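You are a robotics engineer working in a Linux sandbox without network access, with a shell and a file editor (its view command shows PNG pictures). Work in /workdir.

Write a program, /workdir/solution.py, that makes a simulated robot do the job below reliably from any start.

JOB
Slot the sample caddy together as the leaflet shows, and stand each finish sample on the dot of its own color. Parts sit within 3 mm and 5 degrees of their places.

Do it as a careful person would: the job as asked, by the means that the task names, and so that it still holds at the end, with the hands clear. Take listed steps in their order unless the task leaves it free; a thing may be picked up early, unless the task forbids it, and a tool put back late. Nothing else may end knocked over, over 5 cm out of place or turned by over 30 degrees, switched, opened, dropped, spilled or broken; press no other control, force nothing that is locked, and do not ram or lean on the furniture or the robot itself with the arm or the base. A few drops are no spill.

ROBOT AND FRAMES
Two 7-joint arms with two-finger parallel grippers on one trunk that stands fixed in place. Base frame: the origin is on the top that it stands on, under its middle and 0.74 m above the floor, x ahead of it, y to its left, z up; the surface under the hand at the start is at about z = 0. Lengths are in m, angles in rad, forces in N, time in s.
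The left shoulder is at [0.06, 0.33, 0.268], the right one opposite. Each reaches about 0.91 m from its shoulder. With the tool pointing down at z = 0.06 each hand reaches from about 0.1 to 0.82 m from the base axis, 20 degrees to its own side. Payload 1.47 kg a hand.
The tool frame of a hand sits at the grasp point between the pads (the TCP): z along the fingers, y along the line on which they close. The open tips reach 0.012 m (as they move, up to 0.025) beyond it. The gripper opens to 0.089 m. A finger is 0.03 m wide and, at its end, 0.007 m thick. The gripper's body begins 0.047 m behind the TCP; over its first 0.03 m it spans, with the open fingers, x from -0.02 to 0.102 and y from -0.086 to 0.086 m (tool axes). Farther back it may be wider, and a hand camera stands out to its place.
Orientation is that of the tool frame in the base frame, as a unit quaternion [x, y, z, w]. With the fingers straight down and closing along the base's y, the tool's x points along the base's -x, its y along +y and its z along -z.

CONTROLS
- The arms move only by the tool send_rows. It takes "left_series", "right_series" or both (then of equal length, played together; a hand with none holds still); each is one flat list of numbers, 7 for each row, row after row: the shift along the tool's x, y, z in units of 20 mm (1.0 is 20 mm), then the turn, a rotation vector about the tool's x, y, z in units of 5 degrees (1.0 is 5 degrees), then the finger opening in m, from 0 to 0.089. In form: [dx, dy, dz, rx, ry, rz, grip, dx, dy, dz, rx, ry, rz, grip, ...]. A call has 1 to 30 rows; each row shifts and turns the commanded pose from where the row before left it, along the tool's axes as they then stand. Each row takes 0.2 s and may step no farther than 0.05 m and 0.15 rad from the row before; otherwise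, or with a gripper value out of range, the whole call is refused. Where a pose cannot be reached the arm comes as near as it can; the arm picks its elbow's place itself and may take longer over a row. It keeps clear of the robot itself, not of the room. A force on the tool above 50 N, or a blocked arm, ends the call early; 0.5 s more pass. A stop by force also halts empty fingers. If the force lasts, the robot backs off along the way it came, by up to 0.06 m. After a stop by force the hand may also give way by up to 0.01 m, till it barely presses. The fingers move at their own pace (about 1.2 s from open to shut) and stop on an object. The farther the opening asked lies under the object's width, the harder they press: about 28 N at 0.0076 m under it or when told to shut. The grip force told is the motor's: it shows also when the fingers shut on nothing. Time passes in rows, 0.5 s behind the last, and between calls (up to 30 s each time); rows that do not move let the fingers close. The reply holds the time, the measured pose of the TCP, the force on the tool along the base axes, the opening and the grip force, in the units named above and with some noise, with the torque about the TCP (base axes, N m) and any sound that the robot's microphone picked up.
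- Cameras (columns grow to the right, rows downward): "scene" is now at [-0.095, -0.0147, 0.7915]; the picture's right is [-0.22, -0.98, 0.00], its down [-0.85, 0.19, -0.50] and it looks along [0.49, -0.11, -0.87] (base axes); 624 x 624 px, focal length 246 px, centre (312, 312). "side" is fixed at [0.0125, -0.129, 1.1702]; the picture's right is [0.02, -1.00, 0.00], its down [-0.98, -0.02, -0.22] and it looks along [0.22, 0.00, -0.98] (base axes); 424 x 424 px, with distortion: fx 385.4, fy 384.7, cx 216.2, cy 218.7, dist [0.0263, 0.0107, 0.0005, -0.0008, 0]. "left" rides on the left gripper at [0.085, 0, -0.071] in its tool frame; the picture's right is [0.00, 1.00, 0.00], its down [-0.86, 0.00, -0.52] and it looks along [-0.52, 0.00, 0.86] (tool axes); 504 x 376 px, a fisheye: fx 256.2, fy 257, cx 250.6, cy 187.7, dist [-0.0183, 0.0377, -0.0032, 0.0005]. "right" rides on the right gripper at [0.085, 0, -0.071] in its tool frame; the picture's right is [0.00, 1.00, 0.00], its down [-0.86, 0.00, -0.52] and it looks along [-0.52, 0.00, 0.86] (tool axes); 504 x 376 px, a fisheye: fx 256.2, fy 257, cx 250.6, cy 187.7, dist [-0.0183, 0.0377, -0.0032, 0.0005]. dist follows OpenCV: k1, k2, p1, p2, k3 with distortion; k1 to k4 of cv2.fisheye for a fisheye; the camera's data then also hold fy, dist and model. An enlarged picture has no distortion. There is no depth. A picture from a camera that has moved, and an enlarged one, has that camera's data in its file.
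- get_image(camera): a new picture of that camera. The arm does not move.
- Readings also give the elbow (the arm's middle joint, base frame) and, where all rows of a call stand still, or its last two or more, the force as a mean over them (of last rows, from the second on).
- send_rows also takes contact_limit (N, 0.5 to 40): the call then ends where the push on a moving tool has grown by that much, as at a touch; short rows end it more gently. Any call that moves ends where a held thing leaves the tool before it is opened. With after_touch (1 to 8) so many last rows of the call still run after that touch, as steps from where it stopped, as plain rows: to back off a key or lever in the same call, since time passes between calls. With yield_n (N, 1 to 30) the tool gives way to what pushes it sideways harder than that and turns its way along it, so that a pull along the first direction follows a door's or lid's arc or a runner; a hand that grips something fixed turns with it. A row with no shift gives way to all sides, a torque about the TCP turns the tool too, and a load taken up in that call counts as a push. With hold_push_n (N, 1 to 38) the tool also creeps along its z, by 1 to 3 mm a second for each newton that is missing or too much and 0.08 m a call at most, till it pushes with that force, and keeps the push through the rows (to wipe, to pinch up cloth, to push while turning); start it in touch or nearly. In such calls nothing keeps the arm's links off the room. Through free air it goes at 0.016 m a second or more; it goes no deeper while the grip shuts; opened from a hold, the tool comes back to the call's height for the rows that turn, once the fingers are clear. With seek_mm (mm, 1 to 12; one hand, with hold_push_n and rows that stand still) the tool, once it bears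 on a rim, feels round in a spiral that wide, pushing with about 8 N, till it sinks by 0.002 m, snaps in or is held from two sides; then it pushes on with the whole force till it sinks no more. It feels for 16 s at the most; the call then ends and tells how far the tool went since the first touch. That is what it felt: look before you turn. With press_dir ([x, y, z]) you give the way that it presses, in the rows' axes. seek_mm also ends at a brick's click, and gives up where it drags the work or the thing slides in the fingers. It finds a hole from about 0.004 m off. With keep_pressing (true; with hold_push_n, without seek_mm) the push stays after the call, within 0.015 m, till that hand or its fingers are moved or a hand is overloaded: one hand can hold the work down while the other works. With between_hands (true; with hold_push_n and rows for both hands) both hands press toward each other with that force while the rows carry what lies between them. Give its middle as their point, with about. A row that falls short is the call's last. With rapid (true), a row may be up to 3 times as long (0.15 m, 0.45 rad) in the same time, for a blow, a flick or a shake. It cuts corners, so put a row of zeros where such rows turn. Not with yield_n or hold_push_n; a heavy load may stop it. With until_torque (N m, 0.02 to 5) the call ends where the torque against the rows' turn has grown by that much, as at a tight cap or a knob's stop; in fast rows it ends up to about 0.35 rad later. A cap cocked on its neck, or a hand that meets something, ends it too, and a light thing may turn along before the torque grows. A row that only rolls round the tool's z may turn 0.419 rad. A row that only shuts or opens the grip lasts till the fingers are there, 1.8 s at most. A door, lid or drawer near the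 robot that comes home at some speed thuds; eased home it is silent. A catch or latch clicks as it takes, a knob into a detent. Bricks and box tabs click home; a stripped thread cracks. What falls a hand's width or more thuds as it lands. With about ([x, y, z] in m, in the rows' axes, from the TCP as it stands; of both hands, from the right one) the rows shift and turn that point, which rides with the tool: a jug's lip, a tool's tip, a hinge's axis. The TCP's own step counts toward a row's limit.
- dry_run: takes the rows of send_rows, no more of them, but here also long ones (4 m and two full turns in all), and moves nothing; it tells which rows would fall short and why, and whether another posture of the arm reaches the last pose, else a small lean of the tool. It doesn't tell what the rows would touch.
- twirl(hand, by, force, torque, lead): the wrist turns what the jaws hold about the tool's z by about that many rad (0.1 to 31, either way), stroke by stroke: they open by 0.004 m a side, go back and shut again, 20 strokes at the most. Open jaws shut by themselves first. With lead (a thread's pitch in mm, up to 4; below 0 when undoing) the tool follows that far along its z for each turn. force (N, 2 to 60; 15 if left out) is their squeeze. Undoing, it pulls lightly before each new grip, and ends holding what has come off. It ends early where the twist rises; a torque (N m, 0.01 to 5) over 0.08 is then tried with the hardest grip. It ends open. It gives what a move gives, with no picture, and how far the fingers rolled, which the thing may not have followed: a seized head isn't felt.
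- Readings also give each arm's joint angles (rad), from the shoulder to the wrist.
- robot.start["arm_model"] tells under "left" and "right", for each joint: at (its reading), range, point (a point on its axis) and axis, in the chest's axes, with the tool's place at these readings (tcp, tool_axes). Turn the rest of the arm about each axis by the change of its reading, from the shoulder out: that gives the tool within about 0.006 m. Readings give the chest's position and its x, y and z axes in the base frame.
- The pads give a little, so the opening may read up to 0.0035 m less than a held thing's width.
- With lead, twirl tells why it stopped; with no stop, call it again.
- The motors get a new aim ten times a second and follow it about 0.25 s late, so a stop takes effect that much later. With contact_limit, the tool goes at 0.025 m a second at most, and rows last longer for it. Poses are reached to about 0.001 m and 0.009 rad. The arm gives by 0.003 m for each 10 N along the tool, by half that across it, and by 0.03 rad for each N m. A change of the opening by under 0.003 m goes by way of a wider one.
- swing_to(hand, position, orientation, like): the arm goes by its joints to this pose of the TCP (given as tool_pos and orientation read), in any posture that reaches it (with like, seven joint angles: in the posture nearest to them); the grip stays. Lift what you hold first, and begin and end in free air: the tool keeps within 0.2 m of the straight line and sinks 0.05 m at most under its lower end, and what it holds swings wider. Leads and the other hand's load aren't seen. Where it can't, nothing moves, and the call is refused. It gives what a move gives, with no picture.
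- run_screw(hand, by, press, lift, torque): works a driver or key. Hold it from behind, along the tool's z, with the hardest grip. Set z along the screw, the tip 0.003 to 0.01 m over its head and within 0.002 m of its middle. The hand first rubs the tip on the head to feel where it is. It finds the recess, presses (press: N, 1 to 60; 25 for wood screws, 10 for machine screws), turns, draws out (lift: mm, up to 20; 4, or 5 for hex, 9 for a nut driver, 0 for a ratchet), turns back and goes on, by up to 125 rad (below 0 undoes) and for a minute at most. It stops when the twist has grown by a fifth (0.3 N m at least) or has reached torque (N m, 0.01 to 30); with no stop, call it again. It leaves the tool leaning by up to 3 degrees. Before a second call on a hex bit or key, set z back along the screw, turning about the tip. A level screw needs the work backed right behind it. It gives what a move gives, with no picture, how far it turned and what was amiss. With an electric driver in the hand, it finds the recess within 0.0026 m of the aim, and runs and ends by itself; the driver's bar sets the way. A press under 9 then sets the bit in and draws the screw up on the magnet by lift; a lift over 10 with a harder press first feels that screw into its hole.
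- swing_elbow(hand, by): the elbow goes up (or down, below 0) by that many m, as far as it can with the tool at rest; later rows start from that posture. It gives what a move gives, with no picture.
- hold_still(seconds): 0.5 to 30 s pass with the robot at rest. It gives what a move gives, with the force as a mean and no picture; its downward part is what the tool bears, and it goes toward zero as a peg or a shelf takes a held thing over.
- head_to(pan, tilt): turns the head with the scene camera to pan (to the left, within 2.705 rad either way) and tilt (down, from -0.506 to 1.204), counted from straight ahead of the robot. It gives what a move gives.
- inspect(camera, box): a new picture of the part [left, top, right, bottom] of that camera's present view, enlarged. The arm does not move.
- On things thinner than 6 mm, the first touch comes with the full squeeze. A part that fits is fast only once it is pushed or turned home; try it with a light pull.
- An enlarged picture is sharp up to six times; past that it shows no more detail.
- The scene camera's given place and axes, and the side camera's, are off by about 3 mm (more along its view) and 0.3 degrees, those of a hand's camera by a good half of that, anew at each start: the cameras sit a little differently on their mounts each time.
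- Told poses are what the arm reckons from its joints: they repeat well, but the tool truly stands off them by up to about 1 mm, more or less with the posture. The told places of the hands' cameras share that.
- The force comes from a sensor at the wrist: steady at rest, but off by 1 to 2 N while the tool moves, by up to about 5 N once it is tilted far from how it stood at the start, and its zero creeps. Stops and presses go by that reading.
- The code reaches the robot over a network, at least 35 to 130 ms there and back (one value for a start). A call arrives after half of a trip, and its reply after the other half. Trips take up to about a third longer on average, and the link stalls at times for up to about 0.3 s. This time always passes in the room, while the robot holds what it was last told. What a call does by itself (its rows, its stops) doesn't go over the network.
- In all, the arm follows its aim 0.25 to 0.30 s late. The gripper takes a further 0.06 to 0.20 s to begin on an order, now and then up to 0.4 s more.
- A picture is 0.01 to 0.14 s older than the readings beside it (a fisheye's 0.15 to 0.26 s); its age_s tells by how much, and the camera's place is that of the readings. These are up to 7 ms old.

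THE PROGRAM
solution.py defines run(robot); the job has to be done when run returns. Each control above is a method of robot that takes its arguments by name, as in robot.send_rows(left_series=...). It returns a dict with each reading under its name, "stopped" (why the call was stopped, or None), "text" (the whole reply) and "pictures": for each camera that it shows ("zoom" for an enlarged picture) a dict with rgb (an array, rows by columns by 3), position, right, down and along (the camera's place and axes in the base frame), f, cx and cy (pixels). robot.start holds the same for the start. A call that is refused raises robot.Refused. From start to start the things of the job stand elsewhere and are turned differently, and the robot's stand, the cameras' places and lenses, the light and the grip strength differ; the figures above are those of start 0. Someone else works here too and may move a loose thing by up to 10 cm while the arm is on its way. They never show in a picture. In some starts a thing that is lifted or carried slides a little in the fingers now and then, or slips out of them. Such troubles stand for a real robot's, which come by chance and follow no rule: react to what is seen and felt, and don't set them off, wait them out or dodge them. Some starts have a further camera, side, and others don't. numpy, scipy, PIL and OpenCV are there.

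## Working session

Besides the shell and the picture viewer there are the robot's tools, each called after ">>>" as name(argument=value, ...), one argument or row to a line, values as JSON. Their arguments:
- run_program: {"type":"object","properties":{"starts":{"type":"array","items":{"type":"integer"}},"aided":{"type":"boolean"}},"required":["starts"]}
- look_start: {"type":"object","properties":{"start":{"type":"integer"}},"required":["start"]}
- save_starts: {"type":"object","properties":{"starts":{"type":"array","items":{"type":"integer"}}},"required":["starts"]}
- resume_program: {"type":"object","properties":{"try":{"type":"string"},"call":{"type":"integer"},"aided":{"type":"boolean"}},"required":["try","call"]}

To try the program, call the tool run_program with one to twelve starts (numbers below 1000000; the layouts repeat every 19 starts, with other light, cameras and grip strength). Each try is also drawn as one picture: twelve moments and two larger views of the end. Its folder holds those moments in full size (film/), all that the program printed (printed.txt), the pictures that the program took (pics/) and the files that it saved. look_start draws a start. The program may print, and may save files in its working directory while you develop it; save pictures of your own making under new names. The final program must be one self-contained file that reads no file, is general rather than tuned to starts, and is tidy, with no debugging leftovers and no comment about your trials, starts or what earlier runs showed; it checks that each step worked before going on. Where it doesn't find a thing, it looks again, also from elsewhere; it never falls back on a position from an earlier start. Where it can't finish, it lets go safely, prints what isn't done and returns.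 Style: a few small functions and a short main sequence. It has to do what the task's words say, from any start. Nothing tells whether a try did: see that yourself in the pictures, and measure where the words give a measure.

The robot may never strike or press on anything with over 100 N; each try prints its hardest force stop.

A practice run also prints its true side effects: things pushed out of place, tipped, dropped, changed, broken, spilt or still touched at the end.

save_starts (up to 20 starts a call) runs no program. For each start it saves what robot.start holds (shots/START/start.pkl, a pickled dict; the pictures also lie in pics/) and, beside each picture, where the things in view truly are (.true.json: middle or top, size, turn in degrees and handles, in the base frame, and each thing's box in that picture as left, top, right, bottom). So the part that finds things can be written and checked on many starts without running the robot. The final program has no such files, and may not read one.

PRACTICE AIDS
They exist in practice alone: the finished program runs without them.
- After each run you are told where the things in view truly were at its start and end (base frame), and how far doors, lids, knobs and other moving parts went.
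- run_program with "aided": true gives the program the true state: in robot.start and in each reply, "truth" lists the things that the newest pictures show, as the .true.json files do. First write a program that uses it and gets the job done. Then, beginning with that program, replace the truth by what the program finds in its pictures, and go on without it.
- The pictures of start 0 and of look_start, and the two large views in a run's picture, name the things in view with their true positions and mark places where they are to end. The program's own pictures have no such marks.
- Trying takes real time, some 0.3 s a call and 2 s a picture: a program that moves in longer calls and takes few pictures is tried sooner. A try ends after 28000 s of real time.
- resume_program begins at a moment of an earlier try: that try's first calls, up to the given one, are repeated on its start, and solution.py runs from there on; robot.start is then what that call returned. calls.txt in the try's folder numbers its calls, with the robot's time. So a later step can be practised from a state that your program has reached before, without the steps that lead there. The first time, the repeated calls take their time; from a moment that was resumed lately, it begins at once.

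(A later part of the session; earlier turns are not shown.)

```bash
cd /workdir && cat src/p7_job.py src/p5_cell.py
```

```text
# ---------------------------------------------------------------- the job

@dataclass
class Place:
    """Where a part belongs, in the base's frame; a sample's place has the color of its dot."""
    shape: Shape
    T: np.ndarray
    color: np.ndarray = None


def leaflet_places():
    """The places in the order of the leaflet's steps."""
    return ([Place(DIVIDER, pose(0, y * MM)) for y in SLOTS_Y]
            + [Place(LONG_SIDE, pose(x * MM, rz=np.pi / 2)) for x in SIDES_X] + [Place(HANDLE, pose(rz=np.pi / 2))]
            + [Place(CLIP, pose(x * MM, y * MM, 38 * MM)) for x in SIDES_X for y in (96, -96)]
            + [Place(SAMPLE, pose(x * MM, y * MM)) for x, y in DOTS])


def all_found(cell, places):
    return all(cell.count(place.shape) >= sum(other.shape is place.shape for other in places) for place in places)


def prepare(cell, places):
    """Find the room and the base, calibrate the cameras, read the dots' colors and find the parts."""
    cell.find_room()
    base = cell.base
    close_up = cell.zoom(base.T)
    pictures = [picture for arm in cell.arms for picture in cell.calibrate(arm)]
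    cell.find_racks(pictures)
    cell.survey(lambda: all_found(cell, places), pictures)
    cell.calibrate_scene(close_up)
    for place in places:
        if place.shape is SAMPLE:
            place.color = np.nanmedian([disc_color(*cell.view(picture, but=base), base.T @ place.T) for picture in pictures], 0)


def parts_for(cell, places):
    """The loose things that could fill the first place; samples are paired with the dots by their colors."""
    things = [thing for thing in cell.loose if thing.shape is places[0].shape]
    if places[0].shape is not SAMPLE:
        return things
    change = np.array([[thing.color - place.color for thing in things] for place in places])
    change -= 0.7 * change.mean(-1, keepdims=True)
    return [things[linear_sum_assignment((change ** 2).sum(-1))[1][0]]]


def free_spots(cell):
    """Seats on the mat in front of the robot, well apart, with room all round, and turned every way."""
    spots, best = cell.ground[15:-15:5, 15:-15:5].reshape(-1, 3), []
    spots = spots[spots[:, 0] > 0.1]
    around = cell.things() + cell.room(cell.arms[0]) + cell.room(cell.arms[1])
    worth = Boxes(pose(*spots.T)[:, None] @ pose(z=0.02), np.zeros((1, 4))).gap(around, far=0.14)
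    worth -= 0.1 * norm(spots - cell.base.T[:3, 3], axis=1)
    for _ in range(8):
        best.append(pose(*spots[worth.argmax()], rz=np.arange(8) * np.pi / 4))
        worth[norm(spots - spots[worth.argmax()], axis=1) < 0.15] = -1
    return inv(cell.base.T) @ np.vstack(best)


def can_stand_up(cell, thing, seat):
    """Whether a thing that lies on its side at the seat can be taken there so as to stand it up."""
    grip = HANDLING[thing.shape].grips[1][0]
    return any(best_way(cell, arm, thing, cell.base.T @ seat @ thing.shape.turns, grip).cost < 60 for arm in cell.arms)


def detours(cell, thing, seats):
    """Ways to carry a thing to a free spot first, turning it up if it has fallen, or to clear away one beside it."""
    spots = free_spots(cell)
    for tipped, attitude in enumerate(ATTITUDES.get(thing.shape, [])[:thing.tipped + 1]):
        way = plan(cell, thing, (spots @ attitude)[[tipped != 1 or can_stand_up(cell, thing, spot @ attitude) for spot in spots]])
        yield replace(way, cost=way.cost + 30 + 90 * tipped)
    for other in [other for other in cell.loose if other.shape in ATTITUDES and 0 < apart(other.T, thing.T) < 0.2]:
        way = plan(cell, other, spots)
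        cell.loose.remove(other)
        way.cost += plan(cell, thing, spots if thing.tipped else seats).cost + 30
        cell.loose.append(other)
        yield way


def next_way(cell, things, seats):
    """The way to carry one of the things to one of the seats or, where that is much harder, a detour."""
    ways = []
    for thing in things:
        ways.append(Way(np.inf) if thing.tipped else plan(cell, thing, seats))
        if ways[-1].cost < 40:
            return ways[-1]
    way = min([*ways, *detours(cell, things[0], seats)], key=lambda way: way.cost)
    if np.isinf(way.cost):
        raise Failed(f"no grip serves for the {things[0].shape.name}")
    return way


def is_seated(cell, arm, thing):
    """Whether a thing is seen at the seat where it was just put, at first or second sight; else it is loose."""
    seat, is_board = inv(cell.base.T) @ thing.T, thing.shape in BOARDS
    near = pose(z=0.006 * is_board) @ grid(x=(0.006, 0.002), y=(0.006, 0.002), z=(0.006 * is_board, 0.002))
    spread = doubt(1.5, 1.5, 1.5, 1, 1, 1) if is_board else doubt(1.5, 1.5, 0, 0, 0, 1)
    for again in (False, True):
        if again:
            arm.move(arm.aim @ pose(z=-0.03, rz=0.6))
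        pictures, base = cell.look_twice(arm, thing.T)
        fit = track([cell.view(picture, but=thing) for picture in pictures], thing.shape, base @ seat, base @ seat @ near, spread)
        if fit.share > 0.5 and apart(fit.T, base @ seat) < 3.2 * MM:
            thing.T = cell.base.T @ seat
            return True
    thing.T = fit.T
    return False


def fill(cell, places):
    """Put the right part into the first of the places, trying again where something goes wrong."""
    place = places[0]
    seats, trouble = place.T @ place.shape.turns, f"the {place.shape.name} does not stay in its place"
    for cell.setbacks in range(12):
        cell.survey(lambda: all_found(cell, places))
        try:
            way = next_way(cell, parts_for(cell, places), seats)
            carry(cell, way)
            if way.seats is seats and is_seated(cell, way.arm, way.thing):
                cell.loose.remove(way.thing)
                return cell.caddy.append(way.thing)
        except Failed as failure:
            trouble = str(failure)
    raise Failed(trouble)


def run(robot):
    cell, places = Cell(robot), leaflet_places()
    try:
        retry(3, prepare, cell, places)
        while places:
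            fill(cell, places)
            places.pop(0)
    except Failed as failure:
        print(f"Stopped: {failure}. Not placed: {', '.join(place.shape.name for place in places)}.")
    for arm in cell.arms:
        with suppress(Failed):
            cell.park(arm)


# ---------------------------------------------------------------- the work place and what is known of it

REST = np.array([1.45, 0.1, -1.2, 1.0, 0.0, 0.9])
HOVER, TRAVEL = 0.17, 0.145
DOWN = pose(ry=np.pi)
STANDING = [(SAMPLE, pose()[None]), (CLIP, pose(rz=np.arange(0, 90, 15) * DEG))]
PROPPED = pose(z=0.036, ry=-68 * DEG) @ pose(z=-0.04)
FALLEN = [(SAMPLE, np.vstack([pose(rz=np.arange(0, 180, 15) * DEG) @ ATTITUDES[SAMPLE][1],
                              pose(rz=np.arange(0, 360, 15) * DEG) @ PROPPED]))]


def floor(height):
    return boxes((-2000, 2000, -2000, 2000, -500, height / MM))


class Cell:
    """The two arms, the room around them, the caddy and the loose things on the bench."""

    def __init__(self, robot):
        self.robot = robot
        self.arms = [Arm(robot, hand) for hand in ("left", "right")]
        self.out = list(self.arms)
        self.walls, self.ground = boxes(), lattice(0, 0.5, -0.35, 0.35, 0.004)
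        self.caddy, self.racks, self.loose = [], {}, []
        self.scene_mount, self.setbacks, self.rests = np.eye(4), 0, STANDING

    @property
    def base(self):
        return self.caddy[0]

    def things(self, but=None):
        return joined([thing.boxes for thing in self.caddy + self.loose if thing is not but] + list(self.racks.values()))

    def count(self, shape):
        return sum(thing.shape is shape for thing in self.loose)

    def other(self, arm):
        return self.arms[arm is self.arms[0]]

    def room(self, arm, parked=True):
        """What the arm has to keep clear of, apart from the bench and the things on it."""
        other = self.other(arm)
        return self.walls + POST + other.boxes_at(np.r_[REST, other.q[6]] if parked else other.q)

    def obstacles(self, arm, but):
        return self.room(arm).grown(8 * MM) + floor(0) + self.things(but)

    def built(self):
        """The base and what is in it, as one shape."""
        solids = [solid.at(inv(self.base.T) @ thing.T) for thing in self.caddy for solid in thing.shape.solids]
        return Shape("caddy", solids, BASE.boxes, 3 * MM, marks=BASE.marks)

    # moving about

    def go(self, arm, q, height=TRAVEL):
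        for posture in arm.route(q, self.room(arm, parked=False) + floor(TRAVEL), height):
            arm.swing(posture)

    def park(self, arm, **height):
        if arm in self.out:
            self.go(arm, np.r_[REST, arm.q[6]], **height)
            self.out.remove(arm)

    def travel(self, arm, q):
        self.park(self.other(arm))
        self.out = [arm]
        try:
            self.go(arm, q)
        except Failed:
            arm.dead_ends = np.vstack([arm.dead_ends, q])
            raise

    # looking

    def picture(self, data, mount=np.eye(4)):
        picture = Picture(data, mount)
        picture.screens = self.walls + POST + joined(arm.boxes_at(arm.q, loaded=False) for arm in self.arms)
        picture.mat = commonest_tone(picture, self.ground[::5, ::5], picture.screens + self.things())
        return picture

    def look(self, arm):
        arm.call("hold_still", seconds=0.5)
        return self.picture(self.robot.get_image(camera=arm.hand)["pictures"][arm.hand], arm.mount)

    def zoom(self, T):
        """An enlarged picture of the place T by the scene camera."""
        middle = np.clip(self.scene.project(T[:3, 3]), 60, self.scene.size - 60).astype(int)
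        reply = self.robot.inspect(camera="scene", box=np.r_[middle - 60, middle + 60].tolist())
        return self.picture(reply["pictures"]["zoom"], self.scene_mount)

    def view(self, picture, but=None):
        return picture, picture.screens + self.things(but)

    def find_room(self):
        """Find the bench and its walls, take the arms out of the way, and look again for all of it and the base."""
        self.caddy, self.racks, self.loose = [], {}, []
        for _ in range(2):
            self.walls = boxes()
            self.scene = self.picture(self.robot.get_image(camera="scene")["pictures"]["scene"])
            self.bench, self.ground, self.walls = find_bench(self.scene, self.scene.screens)
            for arm in self.arms:
                self.park(arm, height=min(0.24, arm.tool[2, 3] - 0.04))
        base = find_base(self.scene, self.scene.screens, self.bench, self.ground)
        if base.score < 0.4:
            raise Failed("the base is not in view")
        self.caddy = [Thing(BASE, base.T)]

    def calibrate(self, arm):
        """Look at the base from all sides: that tells its pose and how the hand camera sits on its mount."""
        base, pictures = self.base, []
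        above = base.T @ pose(z=0.24, rz=np.arange(8) * np.pi / 4) @ DOWN
        q, cost = arm.postures_for(above[:, None], arm.hand_boxes(arm.gap), self.room(arm))
        if np.isinf(cost.min()):
            raise Failed(f"the {arm.hand} hand cannot get over the base")
        for roll in np.linspace(-2.4, 2.4, 4) * np.sign(-arm.q[6] or 1):
            self.travel(arm, np.r_[q[cost.argmin(), :6], roll])
            pictures.append(self.look(arm))
        views = [self.view(picture, but=base) for picture in pictures]
        near = base.T @ grid(x=(0.018, 0.003), y=(0.018, 0.003))
        seen = np.array([locate([view], BASE, near, 2 * MM, doubt(5, 5, 0, 0, 0, 1)).T for view in views])
        errors = seen[:, :3, 3].mean(0) - seen[:, :3, 3]
        rough = pose(*np.mean([error @ picture.T[:3, :3] for error, picture in zip(errors, pictures)], 0))
        for picture in pictures:
            picture.T = picture.T @ rough
        fit = refine(views, BASE, pose(*errors[0]) @ seen[0], doubt(5, 5, 0, 0, 0, 1), 3 * MM, doubt(2, 2, 2, 0.2, 0.2, 0.2))
        if fit.score < 0.75:
            raise Failed(f"the {arm.hand} hand camera does not see the base")
        base.T, arm.mount = fit.T, arm.mount @ rough @ fit.mount
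        for picture in pictures:
            picture.T = picture.T @ fit.mount
        return pictures

    def calibrate_scene(self, picture):
        """From its picture of the base, whose pose is known, tell how the scene camera sits on its mount."""
        fit = refine([self.view(picture, but=self.base)], BASE, self.base.T, doubt(), 12 * MM, doubt(3, 3, 4, 0.3, 0.3, 0.3))
        if fit.score < 0.5:
            raise Failed("the scene camera does not see the base")
        self.scene_mount = self.scene_mount @ fit.mount

    def caddy_view(self, picture):
        held = joined(arm.load.boxes.at(arm.tool) for arm in self.arms if arm.load)
        return picture, picture.screens + held + joined(thing.boxes for thing in self.loose)

    def follow_caddy(self, picture):
        """Fit the caddy in a picture and note where it has been pushed to. Returns the pose as that picture has it."""
        T, shape, view = self.base.T, self.built(), self.caddy_view(picture)
        near = T @ grid(x=(0.008, 0.002), y=(0.008, 0.002), rz=(3 * DEG, DEG))
        fit = track([view], shape, T, near, doubt(2, 2, 0.5, 0.2, 0.2, 1))
        if fit.share < 0.65:
            rests = pose(z=BASE_TOP, rz=heading(T) + np.arange(-30, 31, 3) * DEG)
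            fits = search(*view, shape, rests, self.ground[norm(self.ground - T[:3, 3], axis=-1) < 0.12])
            fit = max([fit] + fits, key=lambda fit: fit.score)
        if fit.score < 0.55:
            raise Failed("the caddy is not seen well")
        for thing in self.caddy:
            thing.T = pose(*fit.T[:2, 3], BASE_TOP, rz=heading(fit.T)) @ inv(T) @ thing.T
        return fit.T

    def look_twice(self, arm, T):
        """Pictures of the place T by a hand camera and the scene camera, made to agree on the caddy, and its pose."""
        picture, close_up = self.look(arm), self.zoom(T)
        base = self.follow_caddy(picture) if apart(pose(*T[:2, 3]), self.base.T) < 0.13 else self.base.T
        fit = refine([self.caddy_view(close_up)], self.built(), base, doubt(), 4 * MM, doubt(2, 2, 1, 0.05, 0.05, 0.1))
        if fit.share > 0.6:
            close_up.T = close_up.T @ fit.mount
        return [picture, close_up], base

    def find_racks(self, pictures):
        """Look for the racks that are not known yet; the boards in them become loose things."""
        for shape, boards in RACKS:
            if shape not in self.racks:
                rests = pose(rz=heading(self.bench) + np.arange(4) * np.pi / 2)
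                fits = (fit for picture in pictures for fit in search(*self.view(picture), shape, rests, self.ground))
                if fit := next((fit for fit in fits if fit.share > 0.68 and fit.shown > 0.7), None):
                    T = refine([self.view(picture) for picture in pictures], shape, fit.T, doubt(2, 2, 0, 0, 0, 1), 2 * MM).T
                    self.racks[shape] = shape.boxes[:1].at(T)
                    self.loose += [Thing(board.shape, T @ board.T) for board in boards]

    def discover(self, picture, shape, rests):
        """A sample or a wooden clip in the picture that is not known yet."""
        view = picture, picture.screens + self.things().grown(3 * MM)
        for fit in search(*view, shape, rests, self.ground[norm(self.ground - picture.eye, axis=-1) < 0.6]):
            color = disc_color(*view, Thing(shape, fit.T).top)
            is_likely = color[0] - color[2] > (0.34 if shape is CLIP else -np.inf)
            if is_likely and fit.share > 0.7 and fit.shown > 0.7 and stands_out(*view, shape, fit.T):
                return Thing(shape, fit.T, [color])

    def scan(self, picture):
        """Bring the list of samples and clips up to date with a picture."""
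        self.loose = [thing for thing in self.loose if not is_gone(*self.view(picture, but=thing), thing)]
        for thing in self.loose:
            thing.colors.append(disc_color(*self.view(picture, but=thing), thing.top))
        for shape, rests in self.rests:
            while self.count(shape) < 12 and (thing := self.discover(picture, shape, rests)):
                self.loose.append(thing)

    def in_sight(self, picture, screens, spots):
        """Which spots of the bench are near enough and wholly in view, with room for a thing on them."""
        seen = norm(spots - picture.eye, axis=1) < 0.55
        for offset in ((0, 0, 0.02), (0, 0, 0.08), (0.02, 0, 0), (-0.02, 0, 0), (0, 0.02, 0), (0, -0.02, 0)):
            seen[seen] = picture.sees(spots[seen] + offset, screens)
        return seen

    def lookouts(self, spots):
        """Arms and postures to look from, first those whose camera sees the most of the spots."""
        options = []
        for arm in self.arms:
            q, screens = RANDOM.permutation(arm.pool[arm.pool_tools[:, 2, 3] < 0.42])[:250], self.room(arm) + self.things()
            for posture in q[arm.room_left(q, self.room(arm) + floor(TRAVEL), TRAVEL) > 0.04]:
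                count = self.in_sight(arm.sight(posture), screens + arm.boxes_at(posture), spots).sum()
                options.append((count / (6 + norm(posture - arm.q) + 3 * (arm not in self.out)), arm, posture))
        return [option[1:] for option in sorted(options, key=lambda option: -option[0])]

    def look_at(self, spots):
        for arm, posture in self.lookouts(spots)[:6]:
            with suppress(Failed):
                self.travel(arm, posture)
                return self.look(arm)
        raise Failed("no arm gets to where it could look")

    def survey(self, done, pictures=()):
        """Look over the bench from one place after another until `done` is true."""
        spots = self.ground[7:-7:5, 7:-7:5].reshape(-1, 3)
        pictures, unseen = list(pictures), spots
        for looks in range(30):
            if done():
                return
            if looks > 12:
                self.rests = STANDING + FALLEN
            picture = pictures.pop() if pictures else self.look_at(unseen)
            self.find_racks([picture])
            self.scan(picture)
            seen = self.in_sight(*self.view(picture), unseen)
            unseen = unseen[~seen] if pictures or 0 < seen.mean() < 1 else spots
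        raise Failed("not all parts are found")
```

```bash
cd /workdir && cat src/p1_geometry.py
```

```text
"""Slot the sample caddy together and stand each finish sample on the dot of its own color.

The scene camera finds the bench and the parts, a hand camera measures each part and its place
by fitting their edges, and a box model of the arms keeps every move clear of the room.
A pose is a 4 x 4 matrix in the robot's base frame; lengths are in m unless marked as mm.
"""
import copy
import itertools
from contextlib import suppress
from dataclasses import dataclass, field, replace

import cv2
import numpy as np
from scipy import ndimage
from scipy.optimize import linear_sum_assignment
from scipy.sparse.csgraph import dijkstra
from scipy.spatial.transform import Rotation

MM = 0.001
DEG = np.pi / 180
RANDOM = np.random.default_rng(0)
inv, norm = np.linalg.inv, np.linalg.norm


class Failed(Exception):
    """A step did not work."""


def retry(times, step, *arguments):
    for _ in range(times - 1):
        with suppress(Failed):
            return step(*arguments)
    return step(*arguments)


# ---------------------------------------------------------------- poses

def pose(x=0.0, y=0.0, z=0.0, rx=0.0, ry=0.0, rz=0.0):
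    """A shift and a rotation vector as a pose; arrays give a stack of poses."""
    v = np.stack(np.broadcast_arrays(x, y, z, rx, ry, rz), -1).astype(float)
    T = np.tile(np.eye(4), v.shape[:-1] + (1, 1))
    T[..., :3, :3] = Rotation.from_rotvec(v[..., 3:].reshape(-1, 3)).as_matrix().reshape(v.shape[:-1] + (3, 3))
    T[..., :3, 3] = v[..., :3]
    return T


def vector(T):
    """The shift and rotation vector of a pose or a stack of poses."""
    turn = Rotation.from_matrix(T[..., :3, :3].reshape(-1, 3, 3)).as_rotvec()
    return np.concatenate([T[..., :3, 3], turn.reshape(T.shape[:-2] + (3,))], -1)


def grid(**ranges):
    """All poses whose named freedoms run from -limit to limit, each given as (limit, step)."""
    axes = [np.arange(-round(limit / step), round(limit / step) + 1) * step for limit, step in ranges.values()]
    return pose(**{name: values.ravel() for name, values in zip(ranges, np.meshgrid(*axes))})


def apply(T, points):
    return points @ np.swapaxes(T[..., :3, :3], -1, -2) + T[..., None, :3, 3]


def unit(v):
    return v / np.maximum(norm(v, axis=-1, keepdims=True), 1e-12)


def heading(T):
    return np.arctan2(T[1, 0], T[0, 0])


def apart(A, B):
    return norm(A[..., :3, 3] - B[..., :3, 3], axis=-1)


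# ---------------------------------------------------------------- boxes: what is in the way of an arm or of a view

@dataclass
class Boxes:
    """Rounded boxes: the poses of their middles, and rows of three half sizes and a radius."""
    T: np.ndarray
    size: np.ndarray

    def __getitem__(self, which):
        return Boxes(self.T[..., which, :, :], self.size[which])

    def __add__(self, other):
        return Boxes(np.concatenate([self.T, other.T], -3), np.vstack([self.size, other.size]))

    def at(self, T):
        return Boxes(T[..., None, :, :] @ self.T, self.size)

    def grown(self, by):
        return Boxes(self.T, self.size + [0, 0, 0, by])

    def lowest(self):
        return (self.T[..., 2, 3] - (abs(self.T[..., 2, :3]) * self.size[:, :3]).sum(-1) - self.size[:, 3]).min(-1)

    def hide(self, eye, points):
        """Which points lie in or behind one of the boxes, seen from the eye."""
        rays, middles = points - eye, self.T[:, :3, 3] - eye
        aside = (middles ** 2).sum(1) - np.maximum(unit(rays) @ middles.T, 0) ** 2
        i, j = np.nonzero(aside < (norm(self.size[:, :3], axis=1) + self.size[:, 3]) ** 2)
        start, way = (np.einsum("nki,nk->ni", self.T[j, :3, :3], v) for v in (-middles[j], rays[i]))
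        half = self.size[j, :3] + self.size[j, 3:]
        ends = (np.stack([-half, half]) - start) / (way + 1e-12)
        hit = (ends.min(0).max(1, initial=0) < ends.max(0).min(1, initial=1)) & (abs(start) > half).any(1)
        return np.bincount(i[hit], minlength=len(points)) > 0

    def gap(self, others, far=0.05):
        """For each of a stack of placings, at least how far these boxes are from the others."""
        local = apply(inv(others.T), self.T[:, None, :, :3, 3])
        rough = norm(np.maximum(abs(local) - others.size[:, None, :3], 0), axis=-1) - others.size[:, None, 3]
        row, j, i = np.nonzero(rough - norm(self.size[:, :3], axis=1) - self.size[:, 3] < far)
        other = np.broadcast_to(others.T, self.T.shape[:1] + others.T.shape[-3:])[row, j]
        between, a, b, gaps = inv(self.T[row, i]) @ other, self.size[i], others.size[j], []
        for T, own, foreign in ((between, a, b), (inv(between), b, a)):
            clear = abs(T[:, :3, 3]) - own[:, :3] - (abs(T[:, :3, :3]) * foreign[:, None, :3]).sum(-1)
            gaps.append(norm(np.maximum(clear, 0), axis=1) + np.minimum(clear.max(1), 0))
        least = np.full(len(self.T), far)
        np.minimum.at(least, row, np.maximum(*gaps) - a[:, 3] - b[:, 3])
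        return least


def boxes(*rows, radius=0.0):
    """Boxes from rows of x0, x1, y0, y1, z0, z1 in mm, the rounding included."""
    ends = np.reshape(rows, (-1, 3, 2)) * MM
    halves = np.maximum(np.ptp(ends, axis=2) / 2 - radius * MM, 0)
    return Boxes(pose(*ends.mean(2).T), np.c_[halves, np.full(len(ends), radius * MM)])


def beads(a, b, radius):
    """A row of balls from a to b (mm)."""
    middles = np.linspace(a, b, 1 + int(np.ceil(norm(np.subtract(a, b)) / radius)))
    return boxes(*np.repeat(middles, 2, 1) + np.tile([-radius, radius], 3), radius=radius)


def joined(several):
    return sum(several, boxes())


# ---------------------------------------------------------------- shapes of the parts

@dataclass
class Prism:
    """An outline (mm) in the x-y plane of `frame`, drawn out along z from `low` to `high`.

    The rows of `rim` tell how far outward and endward the two faces at its rims are turned."""
    outline: list
    low: float
    high: float
    frame: np.ndarray = field(default_factory=pose)
    rim: tuple = ((1, 0), (0, 1))

    def at(self, T):
        return replace(self, frame=T @ self.frame)

    def edges(self, step):
        """Rows of point, tangent and the normals of both faces."""
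        corners, low, high = np.array(self.outline) * MM, self.low * MM, self.high * MM
        sides = np.roll(corners, -1, 0) - corners
        normals = np.c_[unit(sides)[:, ::-1] * [1, -1], np.zeros(len(sides))]
        rows = []
        for i, (a, side) in enumerate(zip(corners, sides)):
            for end, way in ((low, -1), (high, 1)):
                rows += line([*a, end], [*(a + side), end], *unit(np.dot(self.rim, [normals[i], [0, 0, way]])), step)
            rows += line([*a, low], [*a, high], normals[i - 1], normals[i], step)
        return moved(np.array(rows), self.frame)

    def hides(self, T, eye, points):
        """Which points this solid, standing at T, hides from the eye."""
        into = inv(T @ self.frame)
        eye = apply(into, eye[None])[0]
        ray = apply(into, points) - eye
        ends = (np.array([self.low + 0.1, self.high - 0.1]) * MM - eye[2]) / (ray[:, 2:] + 1e-12)
        enter = np.maximum(ends.min(1), 0)[:, None]
        leave = np.minimum(ends.max(1), 1 - 0.8 * MM / norm(ray, axis=1))[:, None]
        corner = np.array(self.outline) * MM - eye[:2]
        side = np.roll(corner, -1, 0) - corner
        det = ray[:, :1] * side[:, 1] - ray[:, 1:2] * side[:, 0] + 1e-15
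        along = (corner[:, 0] * side[:, 1] - corner[:, 1] * side[:, 0]) / det
        share = (corner[:, 0] * ray[:, 1:2] - corner[:, 1] * ray[:, :1]) / det
        crosses = (share >= 0) & (share < 1)
        through = (crosses & (along > enter) & (along < leave)).any(1)
        return (enter < leave)[:, 0] & (through | ((crosses & (along < enter)).sum(1) % 2 == 1))


def line(a, b, normal_a, normal_b, step):
    a, b = np.array(a), np.array(b)
    count = max(1, round(norm(b - a) / step))
    return [[a + (b - a) * (i + 0.5) / count, unit(b - a), normal_a, normal_b] for i in range(count)]


def moved(edges, T):
    out = edges @ np.swapaxes(T[..., None, :3, :3], -1, -2)
    out[..., 0, :] += T[..., None, :3, 3]
    return out


def rectangle(x0, x1, y0, y1):
    return [(x0, y0), (x1, y0), (x1, y1), (x0, y1)]


def circle(radius):
    return [(radius * np.cos(t), radius * np.sin(t)) for t in np.arange(0, 360, 10) * DEG]


def mirrored(half):
    return half + [(-x, z) for x, z in reversed(half)]


def notch(x, mouth, way):
    """A chamfered notch in the edge at the height `mouth`, cut upward (way 1) or downward (-1)."""
    half = [(5.9, 0), (3.4, 2.5), (3.4, 25)]
    return [(x + way * side * dx, mouth + way * dz) for side, run in ((-1, half), (1, half[::-1])) for dx, dz in run]


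@dataclass(eq=False)
class Shape:
    """A kind of thing: solids and marks for the cameras, boxes for the planner."""
    name: str
    solids: list
    boxes: Boxes
    step: float
    symmetry: int = 2
    marks: list = field(default_factory=list)

    def __post_init__(self):
        rows = [solid.edges(self.step) for solid in self.solids]
        for mark in self.marks:
            for a, b in zip(np.array(mark) * MM, np.roll(mark, -1, 0) * MM):
                rows.append(line([*a, 0], [*b, 0], [0, 0, 1], [0, 0, 1], self.step))
        self.edges = np.vstack(rows)
        self.turns = pose(rz=np.arange(self.symmetry) * 2 * np.pi / self.symmetry)


def core(shape, scale):
    """Points about the shape's first box, at that share of its half sizes."""
    box = shape.boxes[0]
    return apply(box.T, np.array(list(itertools.product([-scale, 0, scale], repeat=3))) * box.size[:3])


UPRIGHT = pose(rx=np.pi / 2)
SLOTS_Y = (-96, -32, 32, 96)
SIDES_X = (55, -55)
DOTS = [(x, y) for x in (27.5, -27.5) for y in (64, 0, -64)]
BASE_TOP = 20 * MM
COMB = notch(32, 0, 1) + notch(96, 0, 1) + [(110.5, 0), (113, 2.5), (113, 50)]
TABBED = [(16, 0), (16, -8), (18, -10), (38, -10), (40, -8), (40, 0), (72, 0), (72, 47.5), (69.5, 50)]

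DIVIDER = Shape("short divider", [Prism(mirrored(TABBED + notch(55, 50, -1) + notch(0, 50, -1)[:3]), -3, 3, UPRIGHT)],
                boxes((-72, 72, -3, 3, -10, 50)), 1.5 * MM)
LONG_SIDE = Shape("long side", [Prism(mirrored(COMB), -3, 3, UPRIGHT)], boxes((-113, 113, -3, 3, 0, 50)), 1.5 * MM)
HANDLE = Shape("handle panel", [Prism(mirrored(COMB + [(78, 50), (58, 115), (51, 122), (40, 125)]), -3, 3, UPRIGHT)],
               boxes((-113, 113, -3, 3, 0, 50), (-53, 53, -3, 3, 50, 125))
               + joined(boxes((-25, 0, -3, 3, 0, 72)).at(pose(rz=turn) @ pose(0.078, 0, 0.05, ry=-17 * DEG)) for turn in (0, np.pi)),
               1.5 * MM)
CLIP = Shape("corner clip", [Prism(rectangle(-11.5, 11.5, -11.5, 11.5), 0, 22)],
             boxes((-11.5, 11.5, -11.5, 11.5, 0, 22)), MM, 4)
SAMPLE = Shape("finish sample", [Prism(circle(22.5), 2, 78, rim=((1, 0), (1, 1)))]
               + [Prism(circle(20.5), low, low + 3, rim=((1, 1), (0, 1))) for low in (0, 77)],
               joined(boxes((-16, 16, -16, 16, 0, 80)).at(pose(rz=turn * DEG)) for turn in (0, 30, 60)), 3 * MM, 12)
SAMPLE.turns = np.vstack([SAMPLE.turns, pose(z=0.08, rx=np.pi) @ SAMPLE.turns])
BASE = Shape("base", [Prism(rectangle(-84, 84, -125, 125), -17, 0)], boxes((-84, 84, -125, 125, -20, 0)), 3 * MM,
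             marks=[rectangle(x - 12.5, x + 12.5, y - 3.4, y + 3.4) for x in (-28, 28) for y in SLOTS_Y])
BOARDS = (DIVIDER, LONG_SIDE, HANDLE)
ATTITUDES = {CLIP: [pose(), pose(0.011, 0, 0.0115, ry=-np.pi / 2), pose(z=0.022, ry=np.pi)],
             SAMPLE: [pose(), pose(0.04, 0, 0.0225, ry=-np.pi / 2)]}


@dataclass(eq=False)
class Thing:
    """A thing of some shape at the pose T, and the colors that its top has shown."""
    shape: Shape
    T: np.ndarray
    colors: list = field(default_factory=list)

    @property
    def color(self):
        return np.nanmedian(self.colors, 0)

    @property
    def boxes(self):
        return self.shape.boxes.at(self.T)

    @property
    def middle(self):
        return self.boxes.T[0, :3, 3]

    @property
    def top(self):
        """The middle of a clip's or a sample's upper side."""
        return pose(*self.middle + [0, 0, 0.011 if self.shape is CLIP else 0.0225 if self.tipped else 0.04])

    @property
    def tipped(self):
        """By how many quarter turns it has fallen over."""
        return round(np.arccos(np.clip(self.T[2, 2], -1, 1)) / (np.pi / 2))


def filled_rack(name, length, width, boards):
    """A rack with boards (shape, y, z in mm) standing in it, as one shape; its first box is the rack's own."""
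    held = [Thing(shape, pose(0, y * MM, z * MM)) for shape, y, z in boards]
    solids = [Prism(rectangle(-length, length, -width, width), 0, 24)] + [board.shape.solids[0].at(board.T) for board in held]
    block = boxes((-length, length, -width, width, 0, 24))
    return Shape(name, solids, joined([block] + [board.boxes for board in held]), 3 * MM), held


RACKS = [filled_rack("divider rack", 60, 78, [(DIVIDER, y, 16) for y in (-60, -20, 20, 60)]),
         filled_rack("panel rack", 80, 63, [(LONG_SIDE, 45, 6), (LONG_SIDE, 0, 6), (HANDLE, -45, 6)])]
```

```bash
cd /workdir && cat src/p2_vision.py src/p4_bench.py
```

```text
# ---------------------------------------------------------------- pictures

class Picture:
    """A picture with its camera's place and lens; `mount` corrects the told place."""

    def __init__(self, data, mount=np.eye(4)):
        self.data = data
        axes = np.array([data[name] for name in ("right", "down", "along")]).T
        self.T = pose(*data["position"], *Rotation.from_matrix(axes).as_rotvec()) @ mount
        self.size = np.array(data["rgb"].shape[1::-1])
        self.mat, self.screens = np.zeros(3), boxes()
        self.fisheye = data.get("model") == "fisheye"
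        self.rgb = cv2.GaussianBlur(np.asarray(data["rgb"], np.float32) + 25, (0, 0), 0.6)

    @property
    def eye(self):
        return self.T[:3, 3]

    def project(self, points):
        data = self.data
        v = (points - self.eye) @ self.T[:3, :3]
        if self.fisheye:
            radius = np.maximum(np.hypot(v[..., 0], v[..., 1]), 1e-9)
            angle = np.arctan2(radius, v[..., 2])
            scale = angle * np.polyval([*data["dist"][::-1], 1], angle ** 2) / radius
        else:
            scale = 1 / np.maximum(v[..., 2], 1e-6)
        return v[..., :2] * scale[..., None] * [data["f"], data.get("fy", data["f"])] + [data["cx"], data["cy"]]

    def shows(self, uv):
        inside = ((uv > 4) & (uv < self.size - 4)).all(-1)
        return inside & (norm(uv - self.size / 2, axis=-1) < 0.53 * self.size[0]) if self.fisheye else inside

    def sees(self, points, screens):
        """Which points lie in the picture and are not hidden by the boxes `screens`."""
        seen = self.shows(self.project(points))
        seen[seen] = ~screens.hide(self.eye, points[seen])
        return seen

    def colors(self, uv):
        """The colors at the pixel positions uv."""
        flat = np.clip(uv.reshape(-1, 2) - 0.5, -10, 9000).astype(np.float32)
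        rows = np.resize(flat, (len(flat) // 1000 + 1, 1000, 2))
        values = cv2.remap(self.rgb, rows, None, cv2.INTER_LINEAR, borderMode=cv2.BORDER_REPLICATE)
        return values.reshape(-1, 3)[:len(flat)].reshape(uv.shape[:-1] + (3,))

    def tones(self, uv):
        return np.log(self.colors(uv))


# ---------------------------------------------------------------- fitting a shape to the edges in pictures

NUDGE = 1e-5


def facing(picture, edges):
    """Which edges are turned to the camera, and which of them are marks or part of the outline."""
    view = unit(picture.eye - edges[..., 0, :])
    along, first, second = (np.einsum("...i,...i", edges[..., k, :], view) for k in (1, 2, 3))
    bend = np.einsum("...i,...i", edges[..., 2, :], edges[..., 3, :])
    front = (np.maximum(first, second) > 0) & (abs(along) < 0.985)
    outline = front & ((first * second < 0) | (bend > 0.9999))
    return outline | (front & (bend < 0.9)), outline


def front_edges(picture, shape, T):
    """The edges of a shape at T that it does not itself hide from the camera."""
    edges = moved(shape.edges, T)
    keep, _ = facing(picture, edges)
    for solid in shape.solids:
        keep[keep] = ~solid.hides(T, picture.eye, edges[keep, 0])
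    return shape.edges[keep]


def in_view(picture, screens, edges, T):
    return edges[picture.sees(apply(T, edges[:, 0]), screens)]


def edge_pixels(picture, edges, T):
    """Where the edges lie in the picture, their normals there, and the pixels per m."""
    points = apply(T, edges[:, 0])
    uv = picture.project(points)
    tangent = unit(picture.project(apply(T, edges[:, 0] + 0.1 * MM * edges[:, 1])) - uv)
    return uv, tangent[..., ::-1] * [1, -1], picture.data["f"] / norm(points - picture.eye, axis=-1)


def nearest_edges(picture, uv, normal, reach):
    """Along each normal, the offset (px) of the best color step within `reach` px, and its strength."""
    half = int(np.ceil(reach.max())) + 2
    steps = np.arange(-half, half + 1)
    across = uv[:, None] + normal[:, None] * steps[:, None]
    profile = np.mean([picture.colors(across + k * normal[:, None, ::-1] * [1, -1]) for k in (-1, 0, 1)], 0)
    strength = norm(np.gradient(profile, axis=1) / profile.mean(1, keepdims=True), axis=-1)
    peaks = (strength >= np.roll(strength, 1, 1)) & (strength > np.roll(strength, -1, 1))
    peaks &= abs(steps) <= reach[:, None]
    best = np.argmax(peaks * np.sqrt(strength) * (1 - 0.6 * (steps / reach[:, None]) ** 2), 1).clip(1, 2 * half - 1)
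    rows = np.arange(len(uv))
    before, at, after = (strength[rows, best + k] for k in (-1, 0, 1))
    return steps[best] + 0.5 * (before - after) / np.minimum(before - 2 * at + after, -1e-9), at * peaks[rows, best]


def doubt(x=0.0, y=0.0, z=0.0, rx=0.0, ry=0.0, rz=0.0):
    """Likely errors of a pose, given in mm and degrees."""
    return np.maximum([x * MM, y * MM, z * MM, rx * DEG, ry * DEG, rz * DEG], 1e-6)


def rest_doubt(thing, shift, turn, slack=0):
    """Likely errors of a resting thing: a shift along the bench, a turn about the vertical and, unless it can be
    propped on something, little else."""
    vertical = abs(thing.T[2, :3]) > 0.7
    slack = 3 if thing.shape is SAMPLE and thing.tipped else slack
    return doubt(*np.where(vertical, 1.5 * slack, shift), *np.where(vertical, turn, slack))


@dataclass
class Fit:
    """A fitted pose. Of its outline, the part `shown` is in view, and of that, `share` was found."""
    T: np.ndarray
    share: float = 0.0
    shown: float = 0.0
    closeness: float = 0.0
    mount: np.ndarray = None

    @property
    def score(self):
        return self.share * min(1, self.shown / 0.5)


def misses(picture, edges, poses, reach):
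    """How far (px) the picture's edges lie from those at the first pose, the slopes toward the others, and weights."""
    uv, normal, scale = edge_pixels(picture, edges, poses[0])
    pixels = np.maximum(reach * scale, 2.0)
    miss, strength = nearest_edges(picture, uv, normal, pixels)
    slope = ((picture.project(apply(poses[1:], edges[:, 0])) - uv) * normal).sum(-1).T / NUDGE
    return miss, slope, np.clip(strength / 0.03 - 0.7, 0, 1) / (1 + (2.5 * miss / pixels) ** 2)


def refine(views, shape, T, spread, reach, mount_spread=None):
    """Fit the pose T to the edges in views (picture, screens), looking `reach` m to either side.

    The first view counts as it is and the others may be off a little; with `mount_spread`, all are off alike."""
    shared = mount_spread is not None
    spread = np.r_[spread, mount_spread if shared else doubt(), np.tile(doubt(0.5, 0.5, 0.5), len(views) - 1)]
    columns = [np.r_[:6, np.arange(6, 12) + (0 if shared else 6 * k)] for k in range(len(views))]
    change, nudges = np.zeros(len(spread)), np.vstack([np.zeros(12), NUDGE * np.eye(12)])
    for step, reach in enumerate(np.geomspace(reach, 0.3 * MM, 8)):
        poses = [picture.T @ inv(picture.T @ pose(*(change[own] + nudges).T[6:])) @ T @ pose(*(change[own] + nudges).T[:6])
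                 for (picture, _), own in zip(views, columns)]
        if step % 4 == 0:
            front = [front_edges(picture, shape, at[0]) for (picture, _), at in zip(views, poses)]
            visible = [in_view(*view, edges, at[0]) for view, edges, at in zip(views, front, poses)]
        if sum(map(len, visible)) < 20:
            return Fit(T)
        stiffness, pull, weights = np.diag(spread ** -2), -change / spread ** 2, []
        for (picture, _), edges, at, own in zip(views, visible, poses, columns):
            if len(edges):
                miss, slope, weight = misses(picture, edges, at, reach)
                stiffness[np.ix_(own, own)] += slope.T * weight @ slope
                pull[own] += slope.T * weight @ miss
                weights += list(weight)
        change += np.linalg.solve(stiffness, pull)
    outline, whole = (np.concatenate([facing(view[0], moved(edges, at[0]))[1] for view, edges, at in zip(views, some, poses)])
                      for some in (visible, front))
    share = np.sum(np.array(weights)[outline] > 0.35) / (1 + outline.sum())
    return Fit(T @ pose(*change[:6]), share, outline.sum() / (1 + whole.sum()), np.mean(weights), pose(*change[6:12]))


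def edge_scores(picture, edges, poses, blur):
    """For each pose, how well the edges that face the camera lie on color steps, from 0 to 1."""
    scores = []
    for stack in np.array_split(poses, 1 + len(poses) * len(edges) // 200000):
        uv, normal, scale = edge_pixels(picture, edges, stack)
        gap = normal * np.maximum(blur * scale, 1.2)[..., None]
        step = norm(picture.tones(uv + gap) - picture.tones(uv - gap), axis=-1)
        counted, _ = facing(picture, moved(edges, stack))
        scores.append((np.tanh(step / 0.25) * picture.shows(uv) * counted).sum(-1) / (1 + counted.sum(-1)))
    return np.concatenate(scores)


def locate(views, shape, poses, blur, spread):
    """Score the poses, which lie close together, refine the best few, and return the best fit."""
    middle, scores, fits = poses[len(poses) // 2], np.zeros(len(poses)), []
    for picture, screens in views:
        edges = in_view(picture, screens, front_edges(picture, shape, middle), middle)
        if len(edges):
            scores += len(edges) * edge_scores(picture, edges[::1 + len(edges) // 150], poses, blur)
    corners = apply(poses, core(shape, 1))
    for _ in range(4):
        best = np.argmax(scores)
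        fits.append(refine(views, shape, poses[best], spread, max(2 * blur, 2 * MM)))
        scores[abs(corners - corners[best]).max((1, 2)) < max(2.5 * blur, 3 * MM)] = -1
    return max(fits, key=lambda fit: fit.closeness)


def track(views, shape, T, poses, spread):
    """Fit a thing at T; unless that fits well, or about as well as any, find it among the poses."""
    fit = refine(views, shape, T, spread, 2 * MM)
    if fit.share > 0.88:
        return fit
    other = locate(views, shape, poses, 1.2 * MM, spread)
    return other if other.closeness > 1.1 * fit.closeness else fit

# ---------------------------------------------------------------- finding the bench, the base and the parts

LEAFLET_LEAN = 30 * DEG


def lattice(x0, x1, y0, y1, step, z=0.0):
    return np.stack(np.broadcast_arrays(np.arange(x0, x1, step)[:, None], np.arange(y0, y1, step), z), -1)


def commonest_tone(picture, points, screens):
    """The color that most of the points in view have."""
    points = points.reshape(-1, 3)
    tones = picture.tones(picture.project(points[picture.sees(points, screens)]))
    tones = tones[::1 + len(tones) // 300]
    hues = tones - tones.mean(1, keepdims=True)
    alike = norm(hues[:, None] - hues, axis=-1) < 0.05
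    return np.median(tones[alike[np.argmax(alike.sum(1))]], 0) if len(tones) else np.zeros(3)


def tint(picture, points):
    """The colors at the points, taken against the mat's: free of the camera's cast and exposure."""
    return picture.tones(picture.project(points)) - picture.mat


def off_mat(picture, points):
    change = tint(picture, points)
    light = change.mean(-1)
    return (norm(change - light[..., None], axis=-1) > 0.085) | (light < -0.7) | (light > 0.5)


def find_bench(picture, screens):
    """The mat's pose, points all over it, and boxes for the walls around it and for the leaflet on it."""
    cells = lattice(-0.4, 1.2, -1.2, 1.2, 0.004)
    mat = picture.sees(cells.reshape(-1, 3), POST).reshape(cells.shape[:2]) & ~off_mat(picture, cells)
    pieces, _ = ndimage.label(ndimage.binary_opening(mat, np.ones((11, 11))))
    points = cells[(pieces > 0) & (np.bincount(pieces.ravel())[pieces] > 800)]
    if len(points) < 10000:
        raise Failed("the bench is not in view")
    middle, size, angle = cv2.minAreaRect(points[:, :2].astype(np.float32))
    T, (x, y) = pose(*middle, rz=((angle + 45) % 90 - 45) * DEG), np.sort(size) / 2
    cells = lattice(-x, x, -y, y, 0.004)
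    points = apply(T, cells.reshape(-1, 3))
    covered = (off_mat(picture, points) & picture.sees(points, screens)).reshape(cells.shape[:2])
    pieces, _ = ndimage.label(ndimage.binary_opening(covered, np.ones((25, 25))))
    walls = boxes(*np.array([(x + 0.005, 2, -2, 2, 0, 2), (-2, 2, y + 0.005, 2, 0, 2), (-2, 2, -2, -y - 0.005, 0, 0.25)]) / MM)
    for piece in set(pieces[-5]) - {0}:
        foot = int(np.median(np.argmax(pieces == piece, 0)[pieces[-5] == piece]))
        edge = cells[foot + 5, pieces[foot + 5] == piece, 1] / MM
        walls += boxes((-8, 300, edge.min() - 5, edge.max() + 5, -50, 315)).at(pose(cells[foot, 0, 0], ry=LEAFLET_LEAN))
    return T, points.reshape(cells.shape), walls.at(T)


def find_base(picture, screens, bench, ground):
    """The light, warm board of the base's size, fitted to its outline, slots and dots."""
    cells = ground + [0, 0, BASE_TOP]
    color = tint(picture, cells)
    wood = ((color[..., 0] - color[..., 2] > 0.55) & (color.mean(-1) > 0)).astype(np.float32)
    patch, turns, scores = lattice(-0.18, 0.181, -0.18, 0.181, 0.004), np.arange(-90, 90, 3) * DEG, []
    for turn in turns:
        beyond = (abs(apply(pose(rz=-turn), patch)[..., :2]) - BASE.boxes.size[0, :2]).max(-1)
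        scores.append(cv2.filter2D(wood, -1, np.where(beyond < 0, 1.0, -1.0 * (beyond < 0.02))))
    turn, row, column = np.unravel_index(np.argmax(scores), np.shape(scores))
    poses = (pose(*cells[row, column], rz=heading(bench) + turns[turn])
             @ grid(x=(0.008, 0.002), y=(0.008, 0.002), rz=(3 * DEG, DEG)))
    return locate([(picture, screens)], BASE, poses, 3 * MM, doubt(5, 5, 0, 0, 0, 2))


def disc_color(picture, screens, T):
    """The color of a level disc at T, a dot or the top of a sample; NaN unless all of it is in view."""
    points = apply(T, lattice(-0.01, 0.011, -0.01, 0.011, 0.004).reshape(-1, 3))
    return np.median(tint(picture, points), 0) if picture.sees(points, screens).all() else np.full(3, np.nan)


def clip_attitude(picture, screens, clip):
    """A clip's pose as its upper face tells it: plain when upright, one notch on its side, a cross upside down."""
    sides = clip.top @ pose(rz=np.angle(((clip.T[0, :3] + 1j * clip.T[1, :3]) ** 4).sum()) / 4 + np.arange(4) * np.pi / 2)
    points = apply(sides, lattice(0.005, 0.0085, -0.007, 0.0075, 0.001).reshape(-1, 3))
    if not picture.sees(points.reshape(-1, 3), screens).all():
        return clip.T
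    strips = tint(picture, points).reshape(4, 4, 15, 3)
    notched = norm(strips[:, :, 6:9].mean(2) - strips[:, :, [0, 14]].mean(2), axis=-1).max(1) > 0.28
    return pose(z=-clip.top[2, 3]) @ sides[notched.argmax()] @ ATTITUDES[CLIP][min(notched.sum(), 2)]


def is_gone(picture, screens, thing):
    """Whether the picture shows mat where the thing should be."""
    points = apply(thing.T, core(thing.shape, 0.5))
    return np.mean(picture.sees(points, screens) & ~off_mat(picture, points)) > 0.7


def stands_out(picture, screens, shape, T):
    """Whether there is mostly mat around a thing at T, as far as known things do not hide it."""
    edges = moved(shape.edges, T)
    middle = apply(T, core(shape, 0))[0]
    outline = edges[facing(picture, edges)[1], 0]
    ring = outline + unit(outline - middle) * 0.012
    ring = ring[picture.sees(on_bench(picture, ring), screens)]
    return np.sum(~off_mat(picture, ring)) >= 0.45 * len(ring)


def on_bench(picture, points):
    """Where the rays to the points meet the bench."""
    return picture.eye + (points - picture.eye) * picture.eye[2] / (picture.eye[2] - points[:, 2:])


def search(picture, screens, shape, rests, ground):
    """A few fits of the shape, in one of the attitudes `rests`, to what is neither mat nor known."""
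    inner = core(shape, 0.6)
    middle = apply(rests[0], inner).mean(0)
    spots = ground.reshape(-1, 3) + middle
    spots = spots[picture.shows(picture.project(spots)) & off_mat(picture, spots)]
    spots = spots[picture.sees(on_bench(picture, spots), screens) & picture.sees(spots, screens)]
    poses, fits = (pose(*(spots - middle).T)[:, None] @ rests).reshape(-1, 4, 4), []
    poses = poses[off_mat(picture, apply(poses, inner)).mean(1) > 0.85]
    if len(poses):
        scores = edge_scores(picture, shape.edges[::1 + len(shape.edges) // 400], poses, 2.5 * MM)
        while len(fits) < 4 and scores.max() > 0:
            T = poses[np.argmax(scores)]
            scores[apart(poses, T) < 0.012] = -1
            spread = rest_doubt(Thing(shape, T), 4, 8 if shape in ATTITUDES else 1)
            fits.append(refine([(picture, screens)], shape, T, spread, 4 * MM))
    return sorted(fits, key=lambda fit: -fit.score)
```

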